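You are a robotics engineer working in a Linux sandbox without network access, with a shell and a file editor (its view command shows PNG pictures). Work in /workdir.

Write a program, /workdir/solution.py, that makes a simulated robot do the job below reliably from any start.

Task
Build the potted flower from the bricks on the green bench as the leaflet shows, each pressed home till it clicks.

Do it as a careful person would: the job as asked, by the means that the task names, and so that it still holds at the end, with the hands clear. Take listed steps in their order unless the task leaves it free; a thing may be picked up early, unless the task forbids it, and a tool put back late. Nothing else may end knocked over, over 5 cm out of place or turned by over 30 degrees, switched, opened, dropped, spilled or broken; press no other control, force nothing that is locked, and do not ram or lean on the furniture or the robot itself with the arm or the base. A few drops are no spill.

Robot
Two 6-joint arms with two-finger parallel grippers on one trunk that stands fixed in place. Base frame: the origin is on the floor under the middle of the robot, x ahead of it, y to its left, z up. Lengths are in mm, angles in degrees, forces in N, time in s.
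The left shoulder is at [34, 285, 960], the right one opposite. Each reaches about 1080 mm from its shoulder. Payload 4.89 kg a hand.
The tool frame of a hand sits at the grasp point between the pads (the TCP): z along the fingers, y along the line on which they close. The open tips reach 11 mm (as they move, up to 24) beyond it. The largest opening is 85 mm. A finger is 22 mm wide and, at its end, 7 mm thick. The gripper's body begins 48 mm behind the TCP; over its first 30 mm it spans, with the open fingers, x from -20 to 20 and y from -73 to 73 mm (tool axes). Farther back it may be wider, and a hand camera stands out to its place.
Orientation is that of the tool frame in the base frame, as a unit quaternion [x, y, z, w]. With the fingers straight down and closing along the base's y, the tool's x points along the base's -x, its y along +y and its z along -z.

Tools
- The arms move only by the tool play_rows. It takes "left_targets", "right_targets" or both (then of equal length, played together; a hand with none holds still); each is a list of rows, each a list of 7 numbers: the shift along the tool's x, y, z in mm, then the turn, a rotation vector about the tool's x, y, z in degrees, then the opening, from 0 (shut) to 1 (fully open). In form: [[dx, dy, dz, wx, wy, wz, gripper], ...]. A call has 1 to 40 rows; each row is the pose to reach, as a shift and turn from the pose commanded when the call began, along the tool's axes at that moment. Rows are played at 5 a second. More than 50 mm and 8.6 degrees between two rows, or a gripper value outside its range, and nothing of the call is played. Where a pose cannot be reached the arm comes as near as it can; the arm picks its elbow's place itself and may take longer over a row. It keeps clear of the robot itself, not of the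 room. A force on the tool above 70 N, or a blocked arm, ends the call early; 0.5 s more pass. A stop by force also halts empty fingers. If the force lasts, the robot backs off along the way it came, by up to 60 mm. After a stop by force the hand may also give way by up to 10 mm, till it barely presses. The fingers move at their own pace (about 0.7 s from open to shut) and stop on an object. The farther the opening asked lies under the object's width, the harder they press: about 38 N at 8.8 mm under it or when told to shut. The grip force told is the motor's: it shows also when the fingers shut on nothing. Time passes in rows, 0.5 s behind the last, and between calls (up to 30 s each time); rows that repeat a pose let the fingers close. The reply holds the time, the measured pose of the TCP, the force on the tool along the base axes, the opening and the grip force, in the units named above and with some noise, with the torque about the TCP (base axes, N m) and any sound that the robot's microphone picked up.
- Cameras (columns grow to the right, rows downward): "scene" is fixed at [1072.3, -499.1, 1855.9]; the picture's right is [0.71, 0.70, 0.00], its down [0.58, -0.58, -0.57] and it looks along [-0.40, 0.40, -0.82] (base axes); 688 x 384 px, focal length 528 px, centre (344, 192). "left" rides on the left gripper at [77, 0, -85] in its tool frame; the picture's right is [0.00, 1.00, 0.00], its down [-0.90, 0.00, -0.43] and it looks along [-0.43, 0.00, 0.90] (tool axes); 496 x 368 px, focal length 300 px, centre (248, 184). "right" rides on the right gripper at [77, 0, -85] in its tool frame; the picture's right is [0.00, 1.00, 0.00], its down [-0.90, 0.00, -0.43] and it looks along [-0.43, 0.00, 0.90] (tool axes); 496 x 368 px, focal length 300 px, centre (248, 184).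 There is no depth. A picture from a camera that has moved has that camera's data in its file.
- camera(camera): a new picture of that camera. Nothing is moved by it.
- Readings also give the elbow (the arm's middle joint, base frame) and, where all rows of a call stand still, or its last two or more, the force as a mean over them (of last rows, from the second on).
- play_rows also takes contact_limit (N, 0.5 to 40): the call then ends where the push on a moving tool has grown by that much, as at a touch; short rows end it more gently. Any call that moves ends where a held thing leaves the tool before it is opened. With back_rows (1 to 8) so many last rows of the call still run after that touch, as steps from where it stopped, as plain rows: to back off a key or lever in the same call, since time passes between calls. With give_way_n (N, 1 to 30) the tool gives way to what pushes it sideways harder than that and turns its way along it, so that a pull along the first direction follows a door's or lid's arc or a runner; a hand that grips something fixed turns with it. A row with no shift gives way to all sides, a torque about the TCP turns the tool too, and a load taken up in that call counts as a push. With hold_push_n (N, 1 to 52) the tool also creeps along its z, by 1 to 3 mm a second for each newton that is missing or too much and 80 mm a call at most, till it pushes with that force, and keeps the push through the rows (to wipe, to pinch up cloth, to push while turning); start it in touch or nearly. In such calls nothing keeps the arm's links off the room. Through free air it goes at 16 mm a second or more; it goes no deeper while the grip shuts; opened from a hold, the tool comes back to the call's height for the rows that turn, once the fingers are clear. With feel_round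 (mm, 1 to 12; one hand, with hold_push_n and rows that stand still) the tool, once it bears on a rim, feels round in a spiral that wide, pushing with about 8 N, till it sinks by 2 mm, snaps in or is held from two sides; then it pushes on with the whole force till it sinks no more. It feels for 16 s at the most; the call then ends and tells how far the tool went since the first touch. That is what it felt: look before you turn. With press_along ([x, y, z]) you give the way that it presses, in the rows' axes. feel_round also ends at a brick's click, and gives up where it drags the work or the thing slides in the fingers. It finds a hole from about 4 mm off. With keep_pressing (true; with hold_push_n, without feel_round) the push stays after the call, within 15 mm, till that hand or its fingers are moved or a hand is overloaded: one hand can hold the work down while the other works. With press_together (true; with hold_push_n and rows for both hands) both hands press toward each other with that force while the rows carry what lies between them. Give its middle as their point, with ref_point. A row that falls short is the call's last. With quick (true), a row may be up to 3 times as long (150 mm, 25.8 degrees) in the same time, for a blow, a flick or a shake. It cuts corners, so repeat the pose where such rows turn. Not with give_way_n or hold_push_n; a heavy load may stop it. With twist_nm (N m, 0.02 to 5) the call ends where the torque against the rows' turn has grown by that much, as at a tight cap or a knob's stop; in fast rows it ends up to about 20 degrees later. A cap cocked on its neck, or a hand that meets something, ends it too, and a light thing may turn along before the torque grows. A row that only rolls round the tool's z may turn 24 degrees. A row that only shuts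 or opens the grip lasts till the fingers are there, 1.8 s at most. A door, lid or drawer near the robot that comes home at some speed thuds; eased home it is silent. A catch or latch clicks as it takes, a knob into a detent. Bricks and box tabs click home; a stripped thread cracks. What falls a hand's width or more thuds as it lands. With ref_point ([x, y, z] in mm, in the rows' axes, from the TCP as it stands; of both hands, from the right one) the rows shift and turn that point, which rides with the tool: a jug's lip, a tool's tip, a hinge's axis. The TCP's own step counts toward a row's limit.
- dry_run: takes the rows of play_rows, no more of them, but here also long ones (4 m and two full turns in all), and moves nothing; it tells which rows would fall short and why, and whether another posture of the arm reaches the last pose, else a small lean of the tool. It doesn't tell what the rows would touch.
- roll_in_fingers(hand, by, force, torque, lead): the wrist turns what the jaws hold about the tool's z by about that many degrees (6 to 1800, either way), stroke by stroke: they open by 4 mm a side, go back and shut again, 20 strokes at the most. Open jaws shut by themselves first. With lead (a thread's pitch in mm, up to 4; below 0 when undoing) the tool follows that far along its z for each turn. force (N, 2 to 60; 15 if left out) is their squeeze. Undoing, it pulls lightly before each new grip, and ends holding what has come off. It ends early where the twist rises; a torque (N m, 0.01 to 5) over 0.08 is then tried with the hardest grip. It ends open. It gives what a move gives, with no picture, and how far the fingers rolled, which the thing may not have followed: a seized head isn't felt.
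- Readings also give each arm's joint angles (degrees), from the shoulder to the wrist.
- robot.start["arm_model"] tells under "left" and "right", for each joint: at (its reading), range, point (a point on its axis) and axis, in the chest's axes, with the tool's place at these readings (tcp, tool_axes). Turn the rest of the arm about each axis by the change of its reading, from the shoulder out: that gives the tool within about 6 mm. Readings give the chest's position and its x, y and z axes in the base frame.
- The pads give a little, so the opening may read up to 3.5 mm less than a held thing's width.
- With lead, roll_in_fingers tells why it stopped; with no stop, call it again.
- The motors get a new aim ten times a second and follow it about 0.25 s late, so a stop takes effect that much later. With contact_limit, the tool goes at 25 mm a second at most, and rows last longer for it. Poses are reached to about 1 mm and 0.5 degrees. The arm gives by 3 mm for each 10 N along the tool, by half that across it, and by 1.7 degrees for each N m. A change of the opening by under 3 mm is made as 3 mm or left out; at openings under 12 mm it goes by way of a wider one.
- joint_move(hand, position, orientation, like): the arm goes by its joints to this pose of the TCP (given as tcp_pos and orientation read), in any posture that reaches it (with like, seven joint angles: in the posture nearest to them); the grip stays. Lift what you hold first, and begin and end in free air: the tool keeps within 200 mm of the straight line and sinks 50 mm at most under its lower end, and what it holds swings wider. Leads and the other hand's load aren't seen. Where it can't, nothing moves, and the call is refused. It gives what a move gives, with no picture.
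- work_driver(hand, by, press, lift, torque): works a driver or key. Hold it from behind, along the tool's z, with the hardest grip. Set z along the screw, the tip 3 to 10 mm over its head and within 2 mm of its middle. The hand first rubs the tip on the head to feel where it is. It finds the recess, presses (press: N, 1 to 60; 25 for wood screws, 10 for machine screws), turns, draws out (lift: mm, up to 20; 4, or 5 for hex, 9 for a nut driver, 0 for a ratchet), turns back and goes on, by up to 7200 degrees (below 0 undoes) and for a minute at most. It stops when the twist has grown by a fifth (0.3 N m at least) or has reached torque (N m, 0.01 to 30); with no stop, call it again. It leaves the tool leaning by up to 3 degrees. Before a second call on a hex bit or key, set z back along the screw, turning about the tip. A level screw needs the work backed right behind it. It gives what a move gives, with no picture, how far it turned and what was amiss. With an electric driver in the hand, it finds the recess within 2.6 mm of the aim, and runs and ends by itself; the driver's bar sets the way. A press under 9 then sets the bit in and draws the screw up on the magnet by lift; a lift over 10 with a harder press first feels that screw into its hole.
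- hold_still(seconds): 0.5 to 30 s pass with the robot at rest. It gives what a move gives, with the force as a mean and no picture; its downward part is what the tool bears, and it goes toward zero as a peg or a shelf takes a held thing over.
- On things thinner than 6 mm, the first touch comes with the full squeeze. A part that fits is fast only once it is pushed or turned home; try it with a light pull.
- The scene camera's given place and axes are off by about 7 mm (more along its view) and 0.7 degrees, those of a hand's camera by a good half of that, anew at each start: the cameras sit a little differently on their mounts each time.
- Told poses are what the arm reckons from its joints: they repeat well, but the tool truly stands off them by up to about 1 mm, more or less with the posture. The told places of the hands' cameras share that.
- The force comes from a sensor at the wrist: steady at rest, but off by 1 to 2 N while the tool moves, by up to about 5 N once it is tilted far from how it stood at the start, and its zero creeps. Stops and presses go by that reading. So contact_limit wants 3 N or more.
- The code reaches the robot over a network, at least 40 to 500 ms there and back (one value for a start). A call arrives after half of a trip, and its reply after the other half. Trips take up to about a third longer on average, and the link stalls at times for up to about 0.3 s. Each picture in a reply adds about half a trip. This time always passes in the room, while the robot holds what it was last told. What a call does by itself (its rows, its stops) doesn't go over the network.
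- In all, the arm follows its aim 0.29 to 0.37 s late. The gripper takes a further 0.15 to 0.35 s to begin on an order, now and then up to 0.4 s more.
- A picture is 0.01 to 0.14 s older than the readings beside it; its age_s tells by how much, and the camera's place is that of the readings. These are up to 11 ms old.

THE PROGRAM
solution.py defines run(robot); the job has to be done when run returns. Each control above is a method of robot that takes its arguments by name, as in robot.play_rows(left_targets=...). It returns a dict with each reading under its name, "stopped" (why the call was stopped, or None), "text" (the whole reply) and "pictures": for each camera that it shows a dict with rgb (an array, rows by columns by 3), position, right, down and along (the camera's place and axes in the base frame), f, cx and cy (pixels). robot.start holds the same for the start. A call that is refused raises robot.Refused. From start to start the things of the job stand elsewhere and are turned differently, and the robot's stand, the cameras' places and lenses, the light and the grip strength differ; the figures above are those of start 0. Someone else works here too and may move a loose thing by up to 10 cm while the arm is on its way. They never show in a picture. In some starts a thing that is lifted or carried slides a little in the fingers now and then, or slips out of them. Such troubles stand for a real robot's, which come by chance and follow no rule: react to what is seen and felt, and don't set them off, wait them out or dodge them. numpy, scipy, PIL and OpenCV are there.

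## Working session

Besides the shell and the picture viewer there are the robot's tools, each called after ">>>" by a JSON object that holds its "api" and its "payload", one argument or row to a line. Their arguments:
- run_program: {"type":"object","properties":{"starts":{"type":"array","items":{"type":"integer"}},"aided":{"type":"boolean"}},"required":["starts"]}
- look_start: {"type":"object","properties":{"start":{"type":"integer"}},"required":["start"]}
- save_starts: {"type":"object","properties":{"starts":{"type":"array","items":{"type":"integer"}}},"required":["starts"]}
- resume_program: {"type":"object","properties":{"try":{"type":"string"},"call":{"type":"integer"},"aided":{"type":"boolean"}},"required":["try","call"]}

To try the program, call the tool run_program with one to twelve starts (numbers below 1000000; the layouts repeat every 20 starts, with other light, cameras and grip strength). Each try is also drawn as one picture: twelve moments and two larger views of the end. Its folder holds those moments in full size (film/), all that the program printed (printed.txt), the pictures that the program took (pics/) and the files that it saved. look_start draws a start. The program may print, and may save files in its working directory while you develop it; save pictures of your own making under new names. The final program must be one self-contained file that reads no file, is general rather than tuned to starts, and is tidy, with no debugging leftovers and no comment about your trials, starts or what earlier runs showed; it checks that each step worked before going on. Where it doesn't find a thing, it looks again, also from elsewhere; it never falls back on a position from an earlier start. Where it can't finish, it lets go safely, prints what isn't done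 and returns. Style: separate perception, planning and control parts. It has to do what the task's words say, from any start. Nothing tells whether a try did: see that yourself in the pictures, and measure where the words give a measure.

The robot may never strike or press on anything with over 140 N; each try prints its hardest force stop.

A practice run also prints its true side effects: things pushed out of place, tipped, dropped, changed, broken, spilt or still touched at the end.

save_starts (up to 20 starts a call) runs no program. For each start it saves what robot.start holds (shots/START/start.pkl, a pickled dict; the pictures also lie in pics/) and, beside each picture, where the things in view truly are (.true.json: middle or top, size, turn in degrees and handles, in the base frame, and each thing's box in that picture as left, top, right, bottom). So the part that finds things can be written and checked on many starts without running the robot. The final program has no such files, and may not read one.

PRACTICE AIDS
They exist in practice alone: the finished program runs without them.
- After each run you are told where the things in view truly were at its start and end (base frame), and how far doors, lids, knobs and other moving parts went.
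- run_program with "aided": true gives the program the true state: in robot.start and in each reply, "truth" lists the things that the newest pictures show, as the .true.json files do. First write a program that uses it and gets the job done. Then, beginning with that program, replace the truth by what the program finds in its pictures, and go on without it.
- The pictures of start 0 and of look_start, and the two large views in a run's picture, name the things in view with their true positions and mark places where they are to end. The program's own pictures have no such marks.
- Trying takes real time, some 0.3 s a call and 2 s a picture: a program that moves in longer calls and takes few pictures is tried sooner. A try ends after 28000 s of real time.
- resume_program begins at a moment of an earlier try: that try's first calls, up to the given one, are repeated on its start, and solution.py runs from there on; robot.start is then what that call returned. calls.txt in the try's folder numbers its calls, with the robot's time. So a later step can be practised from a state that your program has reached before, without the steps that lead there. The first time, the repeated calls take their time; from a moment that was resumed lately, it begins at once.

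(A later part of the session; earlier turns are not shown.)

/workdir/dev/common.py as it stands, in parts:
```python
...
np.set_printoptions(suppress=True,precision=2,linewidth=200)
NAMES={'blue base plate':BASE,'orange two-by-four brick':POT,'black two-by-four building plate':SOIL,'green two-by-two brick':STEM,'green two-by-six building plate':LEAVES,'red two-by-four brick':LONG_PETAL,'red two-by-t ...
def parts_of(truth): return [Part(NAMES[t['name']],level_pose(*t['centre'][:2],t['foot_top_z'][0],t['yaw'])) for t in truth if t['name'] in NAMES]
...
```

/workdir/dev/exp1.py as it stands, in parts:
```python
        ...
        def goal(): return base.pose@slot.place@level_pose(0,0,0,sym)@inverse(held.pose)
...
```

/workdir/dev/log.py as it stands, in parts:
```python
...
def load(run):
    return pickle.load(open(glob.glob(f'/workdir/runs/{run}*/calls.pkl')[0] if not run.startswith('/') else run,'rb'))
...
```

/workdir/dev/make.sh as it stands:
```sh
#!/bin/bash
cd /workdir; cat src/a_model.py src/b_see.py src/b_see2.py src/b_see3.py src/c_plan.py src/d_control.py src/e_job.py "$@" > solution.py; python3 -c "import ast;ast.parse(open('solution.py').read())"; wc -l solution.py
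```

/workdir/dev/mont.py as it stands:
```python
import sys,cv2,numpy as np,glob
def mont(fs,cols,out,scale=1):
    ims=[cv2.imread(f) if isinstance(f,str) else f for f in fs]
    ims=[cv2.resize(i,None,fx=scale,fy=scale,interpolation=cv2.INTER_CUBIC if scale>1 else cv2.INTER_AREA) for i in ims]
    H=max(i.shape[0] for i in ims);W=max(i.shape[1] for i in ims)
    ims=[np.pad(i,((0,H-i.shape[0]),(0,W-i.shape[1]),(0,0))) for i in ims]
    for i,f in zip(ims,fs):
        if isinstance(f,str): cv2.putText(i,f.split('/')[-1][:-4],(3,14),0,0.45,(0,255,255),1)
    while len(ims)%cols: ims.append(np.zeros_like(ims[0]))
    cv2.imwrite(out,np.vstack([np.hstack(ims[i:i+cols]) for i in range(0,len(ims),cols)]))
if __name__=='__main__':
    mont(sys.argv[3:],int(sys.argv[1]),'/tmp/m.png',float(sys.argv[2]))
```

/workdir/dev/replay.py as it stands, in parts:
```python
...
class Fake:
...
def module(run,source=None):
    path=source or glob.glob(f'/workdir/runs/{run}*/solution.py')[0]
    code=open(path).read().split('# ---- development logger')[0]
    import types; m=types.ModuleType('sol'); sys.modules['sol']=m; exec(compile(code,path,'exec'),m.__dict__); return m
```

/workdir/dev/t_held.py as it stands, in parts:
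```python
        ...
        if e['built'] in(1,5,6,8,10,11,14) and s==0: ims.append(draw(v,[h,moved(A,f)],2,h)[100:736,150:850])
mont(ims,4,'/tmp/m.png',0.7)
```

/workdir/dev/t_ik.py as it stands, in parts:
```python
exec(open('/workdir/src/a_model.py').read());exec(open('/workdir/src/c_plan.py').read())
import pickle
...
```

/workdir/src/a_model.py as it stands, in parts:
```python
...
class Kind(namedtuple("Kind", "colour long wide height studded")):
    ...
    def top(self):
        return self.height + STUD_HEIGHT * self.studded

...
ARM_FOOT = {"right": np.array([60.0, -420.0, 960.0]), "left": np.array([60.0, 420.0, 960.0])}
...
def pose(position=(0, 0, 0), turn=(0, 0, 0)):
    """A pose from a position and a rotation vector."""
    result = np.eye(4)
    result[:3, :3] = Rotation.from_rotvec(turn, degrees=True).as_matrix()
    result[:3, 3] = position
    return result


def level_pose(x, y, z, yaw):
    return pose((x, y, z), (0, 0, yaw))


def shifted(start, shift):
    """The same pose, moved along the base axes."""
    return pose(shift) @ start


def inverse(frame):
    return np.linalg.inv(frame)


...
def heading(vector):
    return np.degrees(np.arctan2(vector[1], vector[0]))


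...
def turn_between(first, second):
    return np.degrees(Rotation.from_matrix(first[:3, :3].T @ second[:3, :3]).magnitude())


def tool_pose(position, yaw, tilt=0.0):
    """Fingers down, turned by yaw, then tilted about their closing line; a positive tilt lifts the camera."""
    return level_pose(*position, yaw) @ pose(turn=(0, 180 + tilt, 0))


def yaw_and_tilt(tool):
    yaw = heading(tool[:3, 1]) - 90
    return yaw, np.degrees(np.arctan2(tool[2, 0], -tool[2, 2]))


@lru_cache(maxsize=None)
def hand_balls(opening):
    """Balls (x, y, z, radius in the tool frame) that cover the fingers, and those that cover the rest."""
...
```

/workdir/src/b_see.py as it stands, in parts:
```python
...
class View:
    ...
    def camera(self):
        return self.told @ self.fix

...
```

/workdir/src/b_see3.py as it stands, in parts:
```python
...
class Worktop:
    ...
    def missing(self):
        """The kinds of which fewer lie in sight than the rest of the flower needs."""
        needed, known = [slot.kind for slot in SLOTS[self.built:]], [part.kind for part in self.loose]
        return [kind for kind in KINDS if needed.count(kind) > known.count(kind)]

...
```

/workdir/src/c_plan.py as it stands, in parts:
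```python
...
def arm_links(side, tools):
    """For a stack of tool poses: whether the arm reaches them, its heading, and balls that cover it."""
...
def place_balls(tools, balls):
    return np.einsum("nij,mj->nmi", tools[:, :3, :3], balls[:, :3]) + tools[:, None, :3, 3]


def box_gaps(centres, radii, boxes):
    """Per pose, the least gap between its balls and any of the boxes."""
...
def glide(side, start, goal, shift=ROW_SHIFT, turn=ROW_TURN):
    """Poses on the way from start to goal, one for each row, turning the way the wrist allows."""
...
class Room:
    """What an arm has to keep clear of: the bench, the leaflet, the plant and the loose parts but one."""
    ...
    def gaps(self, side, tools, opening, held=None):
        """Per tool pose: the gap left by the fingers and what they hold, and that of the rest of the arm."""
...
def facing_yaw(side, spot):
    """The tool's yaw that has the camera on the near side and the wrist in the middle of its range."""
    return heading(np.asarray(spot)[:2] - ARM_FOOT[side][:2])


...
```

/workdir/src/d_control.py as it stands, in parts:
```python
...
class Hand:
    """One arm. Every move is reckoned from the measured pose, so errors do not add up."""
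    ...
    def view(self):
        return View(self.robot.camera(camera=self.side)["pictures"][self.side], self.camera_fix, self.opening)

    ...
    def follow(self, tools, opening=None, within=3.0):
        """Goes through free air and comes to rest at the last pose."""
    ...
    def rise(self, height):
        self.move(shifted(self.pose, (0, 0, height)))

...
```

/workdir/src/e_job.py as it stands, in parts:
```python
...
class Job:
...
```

```bash
cd /workdir/dev; cat > t_rep.py <<'EOF'
from replay import *
import cProfile,pstats,traceback
run=sys.argv[1]; m=module(run); f=Fake(load(run),int(sys.argv[2]) if len(sys.argv)>2 else None)
S=m.Job.search
def search(self,*a,**k):
    i=f.i; miss=[str(k) for k in self.top.missing()]; t=time.time()
    r=S(self,*a,**k)
    if f.i>i: print(f'  [search {i}-{f.i} {time.time()-t:.0f}s missing {miss if len(miss)<5 else len(miss)} -> {[str(k) for k in self.top.missing()][:4]}]')
    return r
m.Job.search=search
T=m.Job.travel
def travel(self,goal,opening=None):
    try: T(self,goal,opening)
    except m.Trouble as e:
        if 'clear way' in str(e):
            w=max(self.hand.opening,opening or 0)
            print('  [no way',f.i,self.hand.side,self.hand.pose[:3,3].round(),np.round(m.yaw_and_tilt(self.hand.pose)),goal[:3,3].round(),np.round(m.yaw_and_tilt(goal)),m.Room(self.top).gaps(self.hand.side,[self.hand.pose,goal],w,self.held),self.held is not None)
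        raise
m.Job.travel=travel
pr=cProfile.Profile(); t=time.time()
try: pr.runcall(m.run,f)
except Diverged as e: print('DIVERGED',e)
print(time.time()-t)
pstats.Stats(pr).sort_stats('cumtime').print_stats(45)
EOF
export OMP_NUM_THREADS=1 OPENBLAS_NUM_THREADS=1; (timeout 570 python3 t_rep.py 009_start7 560 > /tmp/r7.txt 2>&1 &) ; timeout 570 python3 t_rep.py 009_start2 500 > /tmp/r2.txt 2>&1; sleep 3; grep -v "^   try\|^Step" /tmp/r7.txt | cut -c1-200 | head -90;  grep "\[" /tmp/r2.txt | grep -v try | cut -c1-220 | head -40
```

```text
(no output)
```

```bash
cd /workdir/dev; export OMP_NUM_THREADS=1 OPENBLAS_NUM_THREADS=1; (nohup python3 -u t_rep.py 009_start7 330 > /tmp/r7.txt 2>&1 &) ; (nohup python3 -u t_rep.py 009_start2 480 > /tmp/r2.txt 2>&1 &); sleep 500; cat /tmp/r7.txt /tmp/r2.txt | grep -v "^   try\|^Step" | cut -c1-200
```

```text
  [search 5-7 2s missing 8 -> ['orange 2x4 brick', 'black 2x4 plate', 'green 2x2 brick', 'green 2x6 plate']]
  [search 24-58 21s missing 7 -> ['green 2x2 brick', 'green 2x6 plate']]
  [search 58-62 3s missing ['green 2x2 brick', 'green 2x6 plate'] -> []]
Moving the red 2x2 brick to where it is easier to take. right (25, 0, 0) [915.  90. 748.] [814.  23. 767.]
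Moving the red 2x4 brick to where it is easier to take. right (-15, 0, 0) [ 957. -115.  748.] [ 880. -122.  768.]
  [search 5-8 2s missing 8 -> ['orange 2x4 brick', 'green 2x2 brick', 'green 2x6 plate', 'red 2x4 brick']]
  [search 25-40 12s missing 5 -> []]
Moving the black 2x4 plate to where it is easier to take. right (15, 0, 0) [779. 218. 743.] [498. 169. 766.]
Moving the white 2x2 tile to where it is easier to take. right (25, 0, 0) [908. 129. 743.] [844. -23. 767.]
Moving the red 2x4 brick to where it is easier to take. right (15, 0, 0) [888.  68. 750.] [468.  48. 764.]
Trying again: the right arm was stopped: stopped in row 15 (right hand): the held thing left the tool; the commanded pose is now the measured one.
The red 2x4 brick has slipped out of the fingers. [622.  53. 818.]
  [search 77-111 29s missing ['red 2x4 brick'] -> ['red 2x4 brick']]
Moving the orange 2x4 brick to where it is easier to take. left (-30, 0, 0) [949. 220. 754.] [486. 289. 782.]
  [no way 111 right [ 575.  225. 1020.] [-148.    0.] [ 280. -560. 1250.] [-30.  -0.] (array([163.9, 669.5]), array([164., 164.])) False
Trying again: there is no clear way to the next place.
  [search 112-144 27s missing ['red 2x4 brick'] -> []]
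Moving the red 2x4 brick to where it is easier to take. right (0, 0, 0) [692.  57. 750.] [465.  45. 764.]
Trying again: the red 2x4 brick is not where it was.
  [search 147-176 22s missing ['red 2x4 brick'] -> []]
Moving the red 2x4 brick to where it is easier to take. right (0, 0, 0) [692.  57. 750.] [465.  45. 764.]
Trying again: the red 2x4 brick is not where it was.
  [search 179-213 28s missing ['red 2x4 brick'] -> ['green 2x6 plate', 'red 2x4 brick']]
Moving the orange 2x4 brick to where it is easier to take. left (-30, 0, 0) [950. 215. 754.] [486. 289. 782.]
Trying again: the left arm was stopped: stopped in row 6 (left hand): the held thing left the tool; the commanded pose is now the measured one.
The orange 2x4 brick has slipped out of the fingers. [858. 230. 812.]
  [search 225-261 31s missing ['orange 2x4 brick', 'green 2x6 plate', 'red 2x4 brick'] -> ['red 2x4 brick']]
  [search 282-316 33s missing ['red 2x4 brick'] -> ['red 2x4 brick']]
Moving the green 2x2 brick to where it is easier to take. right (55, 0, 0) [974. 136. 750.] [704. -70. 763.]
```

```bash
sleep 120; cat /tmp/r7.txt | grep -v "^   try\|^Step" | cut -c1-200 | tail -n +6 | head -80; tail -n +22 /tmp/r2.txt | cut -c1-200 | head -70
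```

```text
  [search 108-142 26s missing ['red 2x4 brick'] -> ['red 2x4 brick']]
  [search 163-195 25s missing ['red 2x4 brick'] -> ['red 2x4 brick']]
Moving the yellow 2x2 brick to where it is easier to take. right (-30, 0, 0) [296. 104. 753.] [312. 110. 765.]
Trying again: the right arm fell short of its goal.
  [search 198-232 30s missing ['red 2x4 brick'] -> ['red 2x4 brick']]
Moving the yellow 2x2 brick to where it is easier to take. right (-30, 0, 0) [298. 108. 753.] [312. 110. 765.]
Trying again: the yellow 2x2 brick is not where it was.
  [search 225-261 31s missing ['orange 2x4 brick', 'green 2x6 plate', 'red 2x4 brick'] -> ['red 2x4 brick']]
   try 0 first 4.7 end [0.1 0.4 1.2] held [ 0.7  0.1 30.3]
Step 2: the orange 2x4 brick is pressed home. True 0.97 0.83
  [search 282-316 33s missing ['red 2x4 brick'] -> ['red 2x4 brick']]
Moving the green 2x2 brick to where it is easier to take. right (55, 0, 0) [974. 136. 750.] [704. -70. 763.]
Trying again: the fingers did not reach the bench beside the green 2x2 brick.
  [search 323-359 36s missing ['green 2x2 brick', 'red 2x4 brick'] -> ['red 2x4 brick']]
Moving the green 2x2 brick to where it is easier to take. right (55, 0, 0) [975. 136. 750.] [704. -70. 763.]
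```

```bash
cd /workdir/dev; pkill -f t_rep.py; python3 log.py 009_start7 76 110 | cut -c1-170; python3 - <<'EOF'
from common import *
from log import *
L=load('009_start7')
ims=[]
for i in range(76,116):
    c=L['calls'][i]
    if c[0]=='camera' and c[1]['camera']=='right':
        ims.append(np.ascontiguousarray(c[2]['pictures']['right']['rgb'][...,::-1])); cv2.putText(ims[-1],str(i),(5,20),0,0.7,(0,255,255),2)
        print(i,[(t['centre'],t['yaw']) for t in c[2]['truth'] if t['name']=='red two-by-four brick'])
mont(ims[:6],3,'/tmp/m.png',0.9)
EOF
```

```text
76 t232 play r n22 g44  p[ 950.9 -116.6  823. ] (10, -15) F[ 0.5 -0.2  0. ] w43.7  
77 camera right
78 t264 play r n5 g44  p[ 953.3 -116.7  792.4] (12, -15) F[ 0.5 -0.3  0.6] w43.7  
79 t267 play r n10 g44 {'contact_limit': 5.0} p[ 952.5 -116.1  768.3] (12, -15) F[ 0.5 -0.3  0.3] w43.7  
80 t269 play r n3 g0  p[ 952.5 -116.1  768.3] (12, -15) F[ 0.7 -0.5  0.5] w31.6  
81 t271 play r n5 g0  p[ 952.9 -116.6  798.1] (12, -15) F[ 0.8 -0.6 -0.3] w31.6  
82 t274 play r n6 g0  p[ 879.9 -122.   797.9] (20, -15) F[ 0.9 -0.4  0.2] w31.6  
83 t275 play r n13 g0 {'contact_limit': 5.0} p[ 879.8 -121.9  791.6] (20, -15) F[0.9 0.  1.1] w31.6  stopped in row 6 (right hand): the force on the tool changed by as mu
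84 t277 play r n3 g44  p[ 879.8 -121.8  791.7] (20, -15) F[ 0.7 -0.2  0.4] w43.7  
85 t279 play r n6 g44  p[ 880.2 -121.8  846.2] (20, -15) F[ 0.3 -0.1  0. ] w43.7  
86 camera right
87 t312 play r n9 g44  p[696.9 -84.6 824.2] (30, 0) F[0.  0.1 0.2] w43.7  
88 camera right
89 t315 play r n5 g44  p[697.7 -84.2 792.9] (31, 0) F[-0.1 -0.5  0.7] w43.7  
90 t318 play r n10 g44 {'contact_limit': 5.0} p[697.1 -84.  768.9] (31, 0) F[0.3 0.3 0.4] w43.7  
91 t320 play r n3 g0  p[697.1 -84.  769. ] (31, 0) F[0.3 0.2 0.3] w31.6  
92 t322 play r n5 g0  p[696.6 -83.8 798.5] (31, 0) F[ 0.1 -0.2 -0.6] w31.6  
93 t325 play r n8 g0  p[ 583.6 -113.9  805.4] (1, 0) F[0.1 0.1 0.1] w31.6  
94 camera right
95 t328 play r n3 g0  p[ 583.2 -113.2  788.8] (1, 0) F[ 0.  -0.1  0.4] w31.6  
96 t330 play r n4 g0 {'contact_limit': 5.0} p[ 583.2 -114.5  781.3] (1, 0) F[ 0.3 -0.3  0. ] w31.6  
97 t331 play r n3 g0  p[ 584.1 -113.8  781.1] (1, 0) F[ 0.2 -0.1 -0.2] w31.6  
98 t333 play r n3 g0  p[ 582.6 -113.7  781.1] (1, 0) F[-0.1 -0.2  0.1] w31.6  
99 t334 play r n4 g0 {'contact_limit': 4} p[ 582.6 -114.1  778.5] (1, 0) F[-0.1 -0.2  0. ] w31.6  stopped in row 4 (right hand): the force on the tool changed by as muc
100 t336 play r n6 g0 {'hold_push_n': 8} p[ 582.9 -113.9  778.4] (1, 0) F[-0.9 -0.6  6.2] w31.6  
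101 t338 play r n6 g0 {'hold_push_n': 13} p[ 583.  -113.8  778.3] (1, 0) F[-3.5 -1.8 14.3] w31.6  
102 t341 play r n6 g0 {'hold_push_n': 19} p[ 583.  -113.5  775.9] (1, 0) F[-2.8 -0.7 15.9] w31.6  
103 t343 play r n6 g0 {'hold_push_n': 25} p[ 583.3 -113.7  775.3] (1, 0) F[-3.9 -0.4 23.4] w31.6 click 
104 t345 play r n6 g0 {'hold_push_n': 1} p[ 583.2 -114.2  775.4] (1, 0) F[ 0.2 -0.6  2.5] w31.6  
105 t347 play r n3 g44  p[ 582.8 -114.   774.7] (1, 0) F[ 0.4 -0.2  0.4] w43.7  
106 t349 play r n6 g44  p[ 583.1 -114.1  830.4] (0, 0) F[-0.2 -0.3 -0.2] w43.7  
107 camera right
108 t355 play r n18 g85  p[ 650.7  -73.5 1017.8] (-59, 0) F[-0.3 -0.4  0.3] w84.9  
109 camera right
77 [([959.0, -115.0, 752.0], 12.0), ([842.0, -90.0, 752.0], 87.0)]
86 [([887.0, -112.0, 763.0], 29.0), ([842.0, -90.0, 752.0], 87.0)]
88 [([887.0, -112.0, 763.0], 29.0), ([842.0, -90.0, 752.0], 87.0)]
94 [([887.0, -112.0, 763.0], 29.0), ([842.0, -90.0, 752.0], 87.0)]
107 [([887.0, -112.0, 763.0], 29.0), ([842.0, -90.0, 752.0], 87.0)]
109 [([887.0, -112.0, 763.0], 29.0), ([842.0, -90.0, 752.0], 87.0)]
111 [([887.0, -112.0, 763.0], 29.0), ([842.0, -90.0, 752.0], 87.0)]
113 [([887.0, -112.0, 763.0], 29.0), ([842.0, -90.0, 752.0], 87.0)]
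115 [([887.0, -112.0, 763.0], 29.0), ([842.0, -90.0, 752.0], 87.0)]
```

View /tmp/m.png

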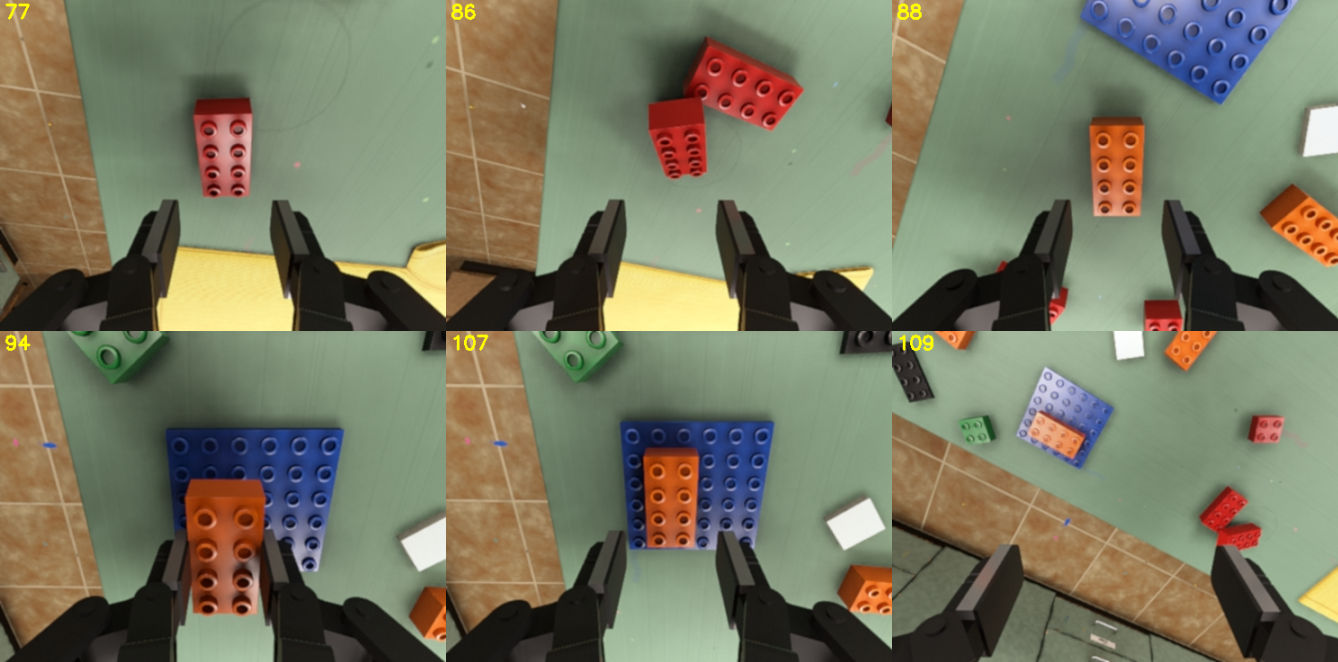

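```bash
cd /workdir; cp -r src /tmp/src_v1; python3 - <<'EOF'
import re
p='/workdir/src/a_model.py'; s=open(p).read()
s=s.replace('''    result[:3, :3] = Rotation.from_rotvec(turn, degrees=True).as_matrix()
    result[:3, 3] = position
    return result
''','''    result[:3, :3] = cv2.Rodrigues(np.radians(np.array(turn, float)))[0]
    result[:3, 3] = position
    return result
''')
s=s.replace('''    return np.degrees(Rotation.from_matrix(first[:3, :3].T @ second[:3, :3]).magnitude())
''','''    return np.degrees(np.arccos(np.clip((np.sum(first[:3, :3] * second[:3, :3]) - 1) / 2, -1, 1)))
''')
s=s.replace('''    """Fingers down, turned by yaw, then tilted about their closing line; a positive tilt lifts the camera."""
    return level_pose(*position, yaw) @ pose(turn=(0, 180 + tilt, 0))
''','''    """Fingers down, turned by yaw, then tilted about their closing line; a positive tilt lifts the camera.

    Arrays of positions and angles give a stack of poses.
    """
    x, y, z, yaw, tilt = np.broadcast_arrays(*np.moveaxis(position, -1, 0), np.radians(yaw), np.radians(tilt))
    cos, sin, down, lean, zero = np.cos(yaw), np.sin(yaw), -np.cos(tilt), np.sin(tilt), np.zeros(x.shape)
    rows = np.array([[down * cos, -sin, -lean * cos, x], [down * sin, cos, -lean * sin, y],
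                     [lean, zero, down, z], [zero, zero, zero, zero + 1]])
    return np.moveaxis(rows, (0, 1), (-2, -1))
''')
s=s.replace('''    return np.degrees(np.arctan2(vector[1], vector[0]))
''','''    return np.degrees(np.arctan2(vector[..., 1], vector[..., 0]))
''')
open(p,'w').write(s)
EOF
cat > dev/x_probe.py <<'EOF'

def run(robot):
    import pickle
    hands={s:Hand(robot,s) for s in ARM_FOOT}
    L,R=hands['left'],hands['right']
    L.rise(200); L.follow(glide('left',L.pose,tool_pose((317,727,1320),70)),85)
    print(L.reading['left_joint angles'],L.reading['left_elbow'],L.pose[:3,3])
    R.reading=L.reading
    R.rise(100); R.follow(glide('right',R.pose,tool_pose((480,-50,1050),30)),85)
    robot.camera(camera='scene'); robot.camera(camera='left')
    rng=np.random.default_rng(0); out=[]
    while len(out)<700:
        p=(rng.uniform(170,420),rng.uniform(-300,420),rng.choice([770,800,850,900,960,1020,1100]))
        T=tool_pose(np.array(p),facing_yaw('right',p)+rng.uniform(-150,150),rng.choice([0,0,0,-30,30,-15]))
        if not arm_links('right',T[None])[0][0]: continue
        via=shifted(T,(max(0,450-p[0]),0,0))
        way=glide('right',R.pose,via,400,80)+[T]
        steps=inverse(R.pose)@np.array(way)
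        rows=np.c_[steps[:,:3,3],Rotation.from_matrix(steps[:,:3,:3]).as_rotvec(degrees=True),np.ones(len(steps))].round(3)
        try: t=robot.dry_run(right_targets=rows.tolist())['text']
        except robot.Refused as e: t='REFUSED '+str(e)
        out.append((T,len(rows),t))
    pickle.dump(out,open('probe.pkl','wb'))
    print(out[0][2][:600])
EOF
dev/make.sh dev/x_probe.py; grep -n "heading(" src/*.py | grep -v "\[:3, [01]\]\|\[:2" | head
```

```text
1738 solution.py
src/a_model.py:117:def heading(vector):
src/c_plan.py:173:                tool = tool_pose((0, 0, 0), heading(side) - 90 + skew, tilt)
```

>>> {"api": "run_program", "payload": {
  "starts": [7]
}}

```text
start 7: the program ran to its end; ended at 212 s after 706 calls; force stops 0; side effects: none; picture: runs/010_start7/film.png
truly, at the start (base frame, mm): blue base plate middle [584.0, -98.0, 745.0], turned -89.0 degrees; orange two-by-four brick middle [668.0, 64.0, 752.0], turned 85.0 degrees; orange two-by-four brick middle [416.0, -63.0, 752.0], turned 170.0 degrees; orange two-by-four brick middle [698.0, -84.0, 752.0], turned -150.0 degrees; orange two-by-four brick middle [334.0, 28.0, 752.0], turned 117.0 degrees; black two-by-four building plate middle [481.0, 13.0, 745.0], turned -87.0 degrees; black two-by-four building plate middle [396.0, -143.0, 745.0], turned 131.0 degrees; green two-by-two brick middle [420.0, -6.0, 752.0], turned 160.0 degrees; green two-by-six building plate middle [533.0, 147.0, 745.0], turned -171.0 degrees; green two-by-two brick middle [492.0, -164.0, 752.0], turned -141.0 degrees; red two-by-four brick middle [959.0, -115.0, 752.0], turned 12.0 degrees; yellow two-by-two brick middle [296.0, 109.0, 752.0], turned 136.0 degrees; red two-by-two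 brick middle [402.0, 99.0, 752.0], turned -27.0 degrees; red two-by-two brick middle [917.0, 90.0, 752.0], turned 69.0 degrees; red two-by-four brick middle [779.0, -61.0, 752.0], turned 87.0 degrees; white two-by-two building tile middle [608.0, 22.0, 743.0], turned 38.0 degrees
truly, at the end (base frame, mm): blue base plate middle [584.0, -98.0, 745.0], turned -89.0 degrees; orange two-by-four brick middle [668.0, 64.0, 752.0], turned 85.0 degrees; orange two-by-four brick middle [416.0, -63.0, 752.0], turned 170.0 degrees; orange two-by-four brick middle [698.0, -84.0, 752.0], turned -150.0 degrees; orange two-by-four brick middle [334.0, 28.0, 752.0], turned 117.0 degrees; black two-by-four building plate middle [481.0, 13.0, 745.0], turned -87.0 degrees; black two-by-four building plate middle [396.0, -143.0, 745.0], turned 131.0 degrees; green two-by-two brick middle [420.0, -6.0, 752.0], turned 160.0 degrees; green two-by-six building plate middle [533.0, 147.0, 745.0], turned -171.0 degrees; green two-by-two brick middle [492.0, -164.0, 752.0], turned -141.0 degrees; red two-by-four brick middle [959.0, -115.0, 752.0], turned 12.0 degrees; yellow two-by-two brick middle [296.0, 109.0, 752.0], turned 136.0 degrees; red two-by-two brick middle [402.0, 99.0, 752.0], turned -27.0 degrees; red two-by-two brick middle [917.0, 90.0, 752.0], turned 69.0 degrees; red two-by-four brick middle [779.0, -61.0, 752.0], turned 87.0 degrees; white two-by-two building tile middle [608.0, 22.0, 743.0], turned 38.0 degrees
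[-69.7, -9.4, 0.0, 71.6, 62.2, 89.9, 0.5] [41.9, 353.0, 1379.1] [ 317.3  727.3 1320. ]
every row is in reach
```

```bash
cd /workdir/dev; cat > t_probe.py <<'EOF'
from common import *
import re,collections
out=pickle.load(open('../runs/010_start7/probe.pkl','rb'))
def why(n,t):
    if 'every row' in t: return 'ok'
    m=re.findall(r'row (\d+): ([^;]*);',t)
    return m[-1][1] if m else t[:60]
print(collections.Counter(why(n,t) for T,n,t in out))
print([t for T,n,t in out if 'every' not in t][:2])
T=np.array([o[0] for o in out]); W=np.array([why(n,t) for _,n,t in out])
ok,az,c,r=arm_links('right',T)
f,b=hand_balls(85); hb=np.vstack([f,b]); C=np.concatenate([c[:,27:],place_balls(T,hb)],1); Rr=np.r_[r[27:],hb[:,3]]
for w in set(W):
    if w=='ok': continue
    print(w)
    for i in np.flatnonzero(W==w)[:12]:
        k=(C[i,:,0]-Rr).argmin(); print('  ',T[i,:3,3].round(),np.round(yaw_and_tilt(T[i])),C[i,k].round(),Rr[k],re.findall(r'short by [^)]*',out[i][2])[-1:])
pickle.dump((T,W,C,Rr),open('/tmp/probe.pkl','wb'))
EOF
python3 t_probe.py
```

```text
Counter({'ok': 542, 'the arm would meet the other arm': 98, 'joint 3 at its end (1 is at the shoulder)': 25, "the arm would meet the robot's body": 21, 'joint 6 at its end (1 is at the shoulder)': 13, "the arm can't take that pose from this posture": 1})
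["right hand would fall short: row 4 (row 4: the arm would meet the robot's body; short by 65.0 mm and 0.0 degrees; no clear posture reaches the last pose from here)", 'right hand would fall short: row 4 (row 4: the arm would meet the other arm; short by 67.0 mm and 0.0 degrees; no clear posture reaches the last pose from here; it does with the tool turned by [3.0, 14.0, 3.0] degrees about the base axes)']
the arm would meet the robot's body
   [ 177. -211.  770.] [-255.   30.] [  78. -179. 1017.] 44.0 ['short by 65.0 mm and 0.0 degrees; no clear posture reaches the last pose from here']
   [186. 223. 800.] [47.  0.] [122. 168. 897.] 27.0 ['short by 25.0 mm and 0.0 degrees; no clear posture reaches the last pose from here; it does with the tool turned by [10.0, 11.0, 0.0] degrees about the base axes']
   [197. 150. 800.] [-249.    0.] [ 145.   47. 1042.] 44.0 ['short by 21.0 mm and 0.0 degrees; no clear posture reaches the last pose from here; it does with the tool turned by [-5.0, 14.0, 0.0] degrees about the base axes']
   [174. 106. 770.] [-202.    0.] [ 122.    4. 1012.] 44.0 ['short by 22.0 mm and 0.0 degrees; no clear posture reaches the last pose from here']
   [190. -24. 770.] [36.  0.] [ 120. -116. 1012.] 44.0 ['short by 15.0 mm and 0.0 degrees; no clear posture reaches the last pose from here']
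   [ 207. -232.  900.] [-258.  -15.] [ 106. -286. 1142.] 44.0 ['short by 14.0 mm and 0.0 degrees; no clear posture reaches the last pose from here; it does with the tool turned by [-8.0, -12.0, -3.0] degrees about the base axes']
   [ 189. -282.  900.] [-62.   0.] [  74. -284. 1142.] 44.0 ['short by 25.0 mm and 0.0 degrees; no clear posture reaches the last pose from here; it does with the tool turned by [-7.0, 13.0, 0.0] degrees about the base axes']
   [176. 113. 800.] [-51.  30.] [133.  63. 839.] 10.0 ['short by 36.0 mm and 0.0 degrees; no clear posture reaches the last pose from here; it does with the tool turned by [-16.0, 20.0, 15.0] degrees about the base axes']
   [208. -87. 800.] [-70. -15.] [ 118. -119. 1050.] 44.0 ['short by 11.0 mm and 0.0 degrees; no clear posture reaches the last pose from here; it does with the tool turned by [-10.0, 27.0, -8.0] degrees about the base axes']
   [186. 102. 770.] [55.  0.] [ 131.    1. 1012.] 44.0 ['short by 33.0 mm and 0.0 degrees; no clear posture reaches the last pose from here']
   [209. -15. 800.] [69.  0.] [ 138. -105. 1042.] 44.0 ['short by 9.0 mm and 0.0 degrees; no clear posture reaches the last pose from here; it does with the tool turned by [5.0, 14.0, 0.0] degrees about the base axes']
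   [189. 150. 800.] [ 37. -15.] [  95.    9. 1008.] 44.0 ['short by 14.0 mm and 0.0 degrees; no clear posture reaches the last pose from here; it does with the tool turned by [3.0, 29.0, 5.0] degrees about the base axes']
the arm would meet the other arm
   [291. 340. 770.] [ 30. -15.] [192. 206. 979.] 44.0 ['short by 67.0 mm and 0.0 degrees; no clear posture reaches the last pose from here; it does with the tool turned by [3.0, 14.0, 3.0] degrees about the base axes']
   [268. 341. 800.] [-248.    0.] [ 219.  237. 1042.] 44.0 ['short by 44.0 mm and 0.0 degrees; no clear posture reaches the last pose from here; it does with the tool turned by [12.0, 28.0, 0.0] degrees about the base axes']
   [191. 300. 850.] [ 1. 30.] [167. 309. 976.] 27.0 ['short by 94.0 mm and 0.0 degrees; no clear posture reaches the last pose from here']
   [283. 273. 960.] [-62.   0.] [ 228.  172. 1202.] 44.0 ['short by 33.0 mm and 0.0 degrees; no clear posture reaches the last pose from here; it does with the tool turned by [4.0, 14.0, 0.0] degrees about the base axes']
   [280. 387. 800.] [52.  0.] [ 232.  283. 1042.] 44.0 ['short by 57.0 mm and 0.0 degrees; no clear posture reaches the last pose from here; it does with the tool turned by [18.0, 24.0, 0.0] degrees about the base axes']
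   [325. 416. 960.] [ 60. -15.] [ 245.  262. 1164.] 44.0 ['short by 5.0 mm and 0.0 degrees; no clear posture reaches the last pose from here; it does with the tool turned by [7.0, 13.0, 4.0] degrees about the base axes']
   [180. 227. 800.] [-62. -30.] [  96.  232. 1054.] 44.0 ['short by 193.0 mm and 0.0 degrees; no clear posture reaches the last pose from here']
   [274. 297. 770.] [33.  0.] [198. 260. 867.] 27.0 ['short by 21.0 mm and 0.0 degrees; no clear posture reaches the last pose from here; it does with the tool turned by [-8.0, 13.0, 0.0] degrees about the base axes']
   [ 172.  256. 1020.] [-252.  -15.] [ 144.   94. 1231.] 44.0 ['short by 12.0 mm and 0.0 degrees; no clear posture reaches the last pose from here; it does with the tool turned by [4.0, -14.0, -4.0] degrees about the base axes']
   [186. 301. 770.] [28.  0.] [107. 271. 867.] 27.0 ['short by 111.0 mm and 0.0 degrees; no clear posture reaches the last pose from here']
   [201. 372. 850.] [-183.   30.] [  58.  266. 1050.] 44.0 ['short by 6.0 mm and 2.0 degrees; no clear posture reaches the last pose from here']
   [173. 213. 850.] [-236.   30.] [  80.  210. 1101.] 44.0 ['short by 186.0 mm and 0.0 degrees; no clear posture reaches the last pose from here; it does with the tool turned by [7.0, -11.0, 8.0] degrees about the base axes']
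the arm can't take that pose from this posture
   [ 231. -282. 1020.] [ 12. -30.] [ -20. -423. 1185.] 45.0 ['short by 21.0 mm and 0.0 degrees; no clear posture reaches the last pose from here; it does with the tool turned by [-13.0, -3.0, -8.0] degrees about the base axes']
joint 6 at its end (1 is at the shoulder)
   [ 199.  225. 1100.] [-142.  -15.] [ 160.  277. 1141.] 10.0 ['short by 3.0 mm and 14.0 degrees; no clear posture reaches the last pose from here; it does with the tool turned by [11.0, 9.0, -4.0] degrees about the base axes']
   [174. 322. 770.] [-142.  -15.] [135. 373. 811.] 10.0 ['short by 6.0 mm and 18.0 degrees; no clear posture reaches the last pose from here']
   [ 219.  282. 1100.] [-136.    0.] [ 173.  177. 1342.] 44.0 ['short by 3.0 mm and 11.0 degrees; no clear posture reaches the last pose from here']
   [205. 207. 850.] [-138.   30.] [  79.   30. 1008.] 44.0 ['short by 3.0 mm and 10.0 degrees; another posture of the arm reaches the last pose']
   [173.  48. 800.] [-142.    0.] [ 116.  -52. 1042.] 44.0 ['short by 6.0 mm and 4.0 degrees; no clear posture reaches the last pose from here; it does with the tool turned by [12.0, 9.0, 0.0] degrees about the base axes']
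   [ 223.   -5. 1100.] [-143.    0.] [ 150.  -94. 1342.] 44.0 ['short by 217.0 mm and 1.0 degrees; another posture of the arm reaches the last pose']
   [ 252.  120. 1020.] [-141.    0.] [ 189.   24. 1262.] 44.0 ['short by 2.0 mm and 8.0 degrees; another posture of the arm reaches the last pose']
   [ 179.  235. 1100.] [-141.   30.] [  56.   59. 1260.] 44.0 ['short by 3.0 mm and 13.0 degrees; another posture of the arm reaches the last pose']
   [255. 345. 900.] [-144.    0.] [ 208.  240. 1142.] 44.0 ['short by 5.0 mm and 22.0 degrees; no clear posture reaches the last pose from here']
   [171. 248. 900.] [-145.  -30.] [137. 280. 897.] 3.5 ['short by 3.0 mm and 17.0 degrees; no clear posture reaches the last pose from here']
   [ 224.  215. 1020.] [-137.    0.] [ 173.  112. 1262.] 44.0 ['short by 3.0 mm and 9.0 degrees; no clear posture reaches the last pose from here; it does with the tool turned by [11.0, 10.0, 0.0] degrees about the base axes']
   [225. 171. 850.] [-137.    0.] [ 170.   70. 1092.] 44.0 ['short by 3.0 mm and 6.0 degrees; another posture of the arm reaches the last pose']
joint 3 at its end (1 is at the shoulder)
   [207. 400. 850.] [-183.  -15.] [ 224.  292. 1094.] 44.0 ['short by 18.0 mm and 5.0 degrees; no clear posture reaches the last pose from here']
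   [ 272.  355. 1100.] [-188.    0.] [ 223.  251. 1342.] 44.0 ['short by 35.0 mm and 12.0 degrees; no clear posture reaches the last pose from here; it does with the tool turned by [24.0, 18.0, 0.0] degrees about the base axes']
   [ 221.  375. 1100.] [-70.   0.] [ 179.  268. 1342.] 44.0 ['short by 55.0 mm and 12.0 degrees; no clear posture reaches the last pose from here']
   [ 251.  413. 1020.] [-184.    0.] [ 208.  307. 1262.] 44.0 ['short by 57.0 mm and 18.0 degrees; no clear posture reaches the last pose from here']
   [ 312.  348. 1100.] [44.  0.] [ 258.  246. 1342.] 44.0 ['short by 29.0 mm and 1.0 degrees; no clear posture reaches the last pose from here; it does with the tool turned by [22.0, 21.0, 0.0] degrees about the base axes']
   [179. 411. 960.] [-31.  30.] [ 153.  415. 1086.] 27.0 ['short by 31.0 mm and 4.0 degrees; no clear posture reaches the last pose from here']
   [ 342.  194. 1100.] [35. 30.] [ 317.  188. 1226.] 27.0 ['short by 21.0 mm and 3.0 degrees; another posture of the arm reaches the last pose']
   [ 324.  374. 1020.] [85.  0.] [ 271.  272. 1262.] 44.0 ['short by 14.0 mm and 2.0 degrees; no clear posture reaches the last pose from here; it does with the tool turned by [23.0, 19.0, 0.0] degrees about the base axes']
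   [178. 413. 960.] [-56.   0.] [ 123.  477. 1057.] 27.0 ['short by 33.0 mm and 6.0 degrees; no clear posture reaches the last pose from here']
   [285. 262. 960.] [32. 30.] [ 259.  257. 1086.] 27.0 ['short by 19.0 mm and 2.0 degrees; no clear posture reaches the last pose from here; it does with the tool turned by [2.0, 14.0, -5.0] degrees about the base axes']
   [207. 327. 770.] [-144.  -30.] [172. 358. 767.] 3.5 ['short by 20.0 mm and 81.0 degrees; no clear posture reaches the last pose from here; it does with the tool turned by [11.0, 8.0, -7.0] degrees about the base axes']
   [255. 362. 770.] [26. 30.] [229. 360. 896.] 27.0 ['short by 69.0 mm and 5.0 degrees; no clear posture reaches the last pose from here; it does with the tool turned by [23.0, 11.0, -15.0] degrees about the base axes']
```

```bash
cd /workdir/dev; python3 - <<'EOF'
from common import *
T,W,C,Rr=pickle.load(open('/tmp/probe.pkl','rb'))
ok=W=='ok'; bad=np.array(['meet' in w for w in W])
def box(lo,hi): lo,hi=np.array(lo,float),np.array(hi,float); return pose((lo+hi)/2),(hi-lo)/2
def ev(bs):
    g=box_gaps(C,Rr,bs); return (g[bad]>0).sum(),(g[ok]<0).sum(),g
res=[]
for xb in (110,125,140,155):
 for zt in (970,1000,1100,1450):
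  for xs in (220,250,280):
   for ys in (200,230,260,290):
    for xp in (60,110,130):
     m,f,g=ev([box((-150,-560,840),(xb,560,zt)),box((-100,-70,600),(xp,70,1500)),box((-150,ys,940),(xs,600,1450))]); res.append((3*m+f,m,f,xb,zt,xs,ys,xp))
for r in sorted(res)[:8]: print(r)
_,_,_,xb,zt,xs,ys,xp=sorted(res)[0]
m,f,g=ev([box((-150,-560,840),(xb,560,zt)),box((-100,-70,600),(xp,70,1500)),box((-150,ys,940),(xs,600,1450))])
for i in np.flatnonzero(bad&(g>0)): print(W[i],T[i,:3,3].round(),np.round(yaw_and_tilt(T[i])),g[i].round())
print('other',[(W[i][:7],T[i,:3,3].round().tolist(),np.round(yaw_and_tilt(T[i])).tolist()) for i in np.flatnonzero(~bad&~ok&(g>0))])
EOF
```

```text
(np.int64(63), np.int64(3), np.int64(54), 140, 970, 250, 290, 60)
(np.int64(65), np.int64(0), np.int64(65), 140, 970, 250, 260, 60)
(np.int64(67), np.int64(5), np.int64(52), 125, 1000, 250, 290, 60)
(np.int64(67), np.int64(8), np.int64(43), 125, 970, 250, 290, 60)
(np.int64(69), np.int64(2), np.int64(63), 125, 1000, 250, 260, 60)
(np.int64(70), np.int64(5), np.int64(55), 125, 970, 250, 260, 60)
(np.int64(71), np.int64(3), np.int64(62), 140, 970, 220, 230, 60)
(np.int64(73), np.int64(3), np.int64(64), 140, 1000, 250, 290, 60)
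the arm would meet the other arm [ 172.  256. 1020.] [-252.  -15.] 6.0
the arm would meet the other arm [ 394.  319. 1100.] [ 29. -30.] 3.0
the arm would meet the other arm [ 190.  209. 1100.] [-163.  -15.] 4.0
other [('joint 6', [223.0, -5.0, 1100.0], [-143.0, 0.0]), ('the arm', [231.0, -282.0, 1020.0], [12.0, -30.0]), ('joint 3', [342.0, 194.0, 1100.0], [35.0, 30.0]), ('joint 6', [252.0, 120.0, 1020.0], [-141.0, 0.0]), ('joint 3', [255.0, 362.0, 770.0], [26.0, 30.0]), ('joint 3', [416.0, 392.0, 960.0], [-60.0, 0.0]), ('joint 3', [320.0, 409.0, 850.0], [-18.0, 30.0]), ('joint 6', [224.0, 215.0, 1020.0], [-137.0, 0.0]), ('joint 6', [225.0, 171.0, 850.0], [-137.0, 0.0]), ('joint 6', [313.0, 254.0, 770.0], [-142.0, -30.0]), ('joint 3', [354.0, 418.0, 900.0], [75.0, 0.0]), ('joint 3', [295.0, 329.0, 770.0], [62.0, 30.0])]
```

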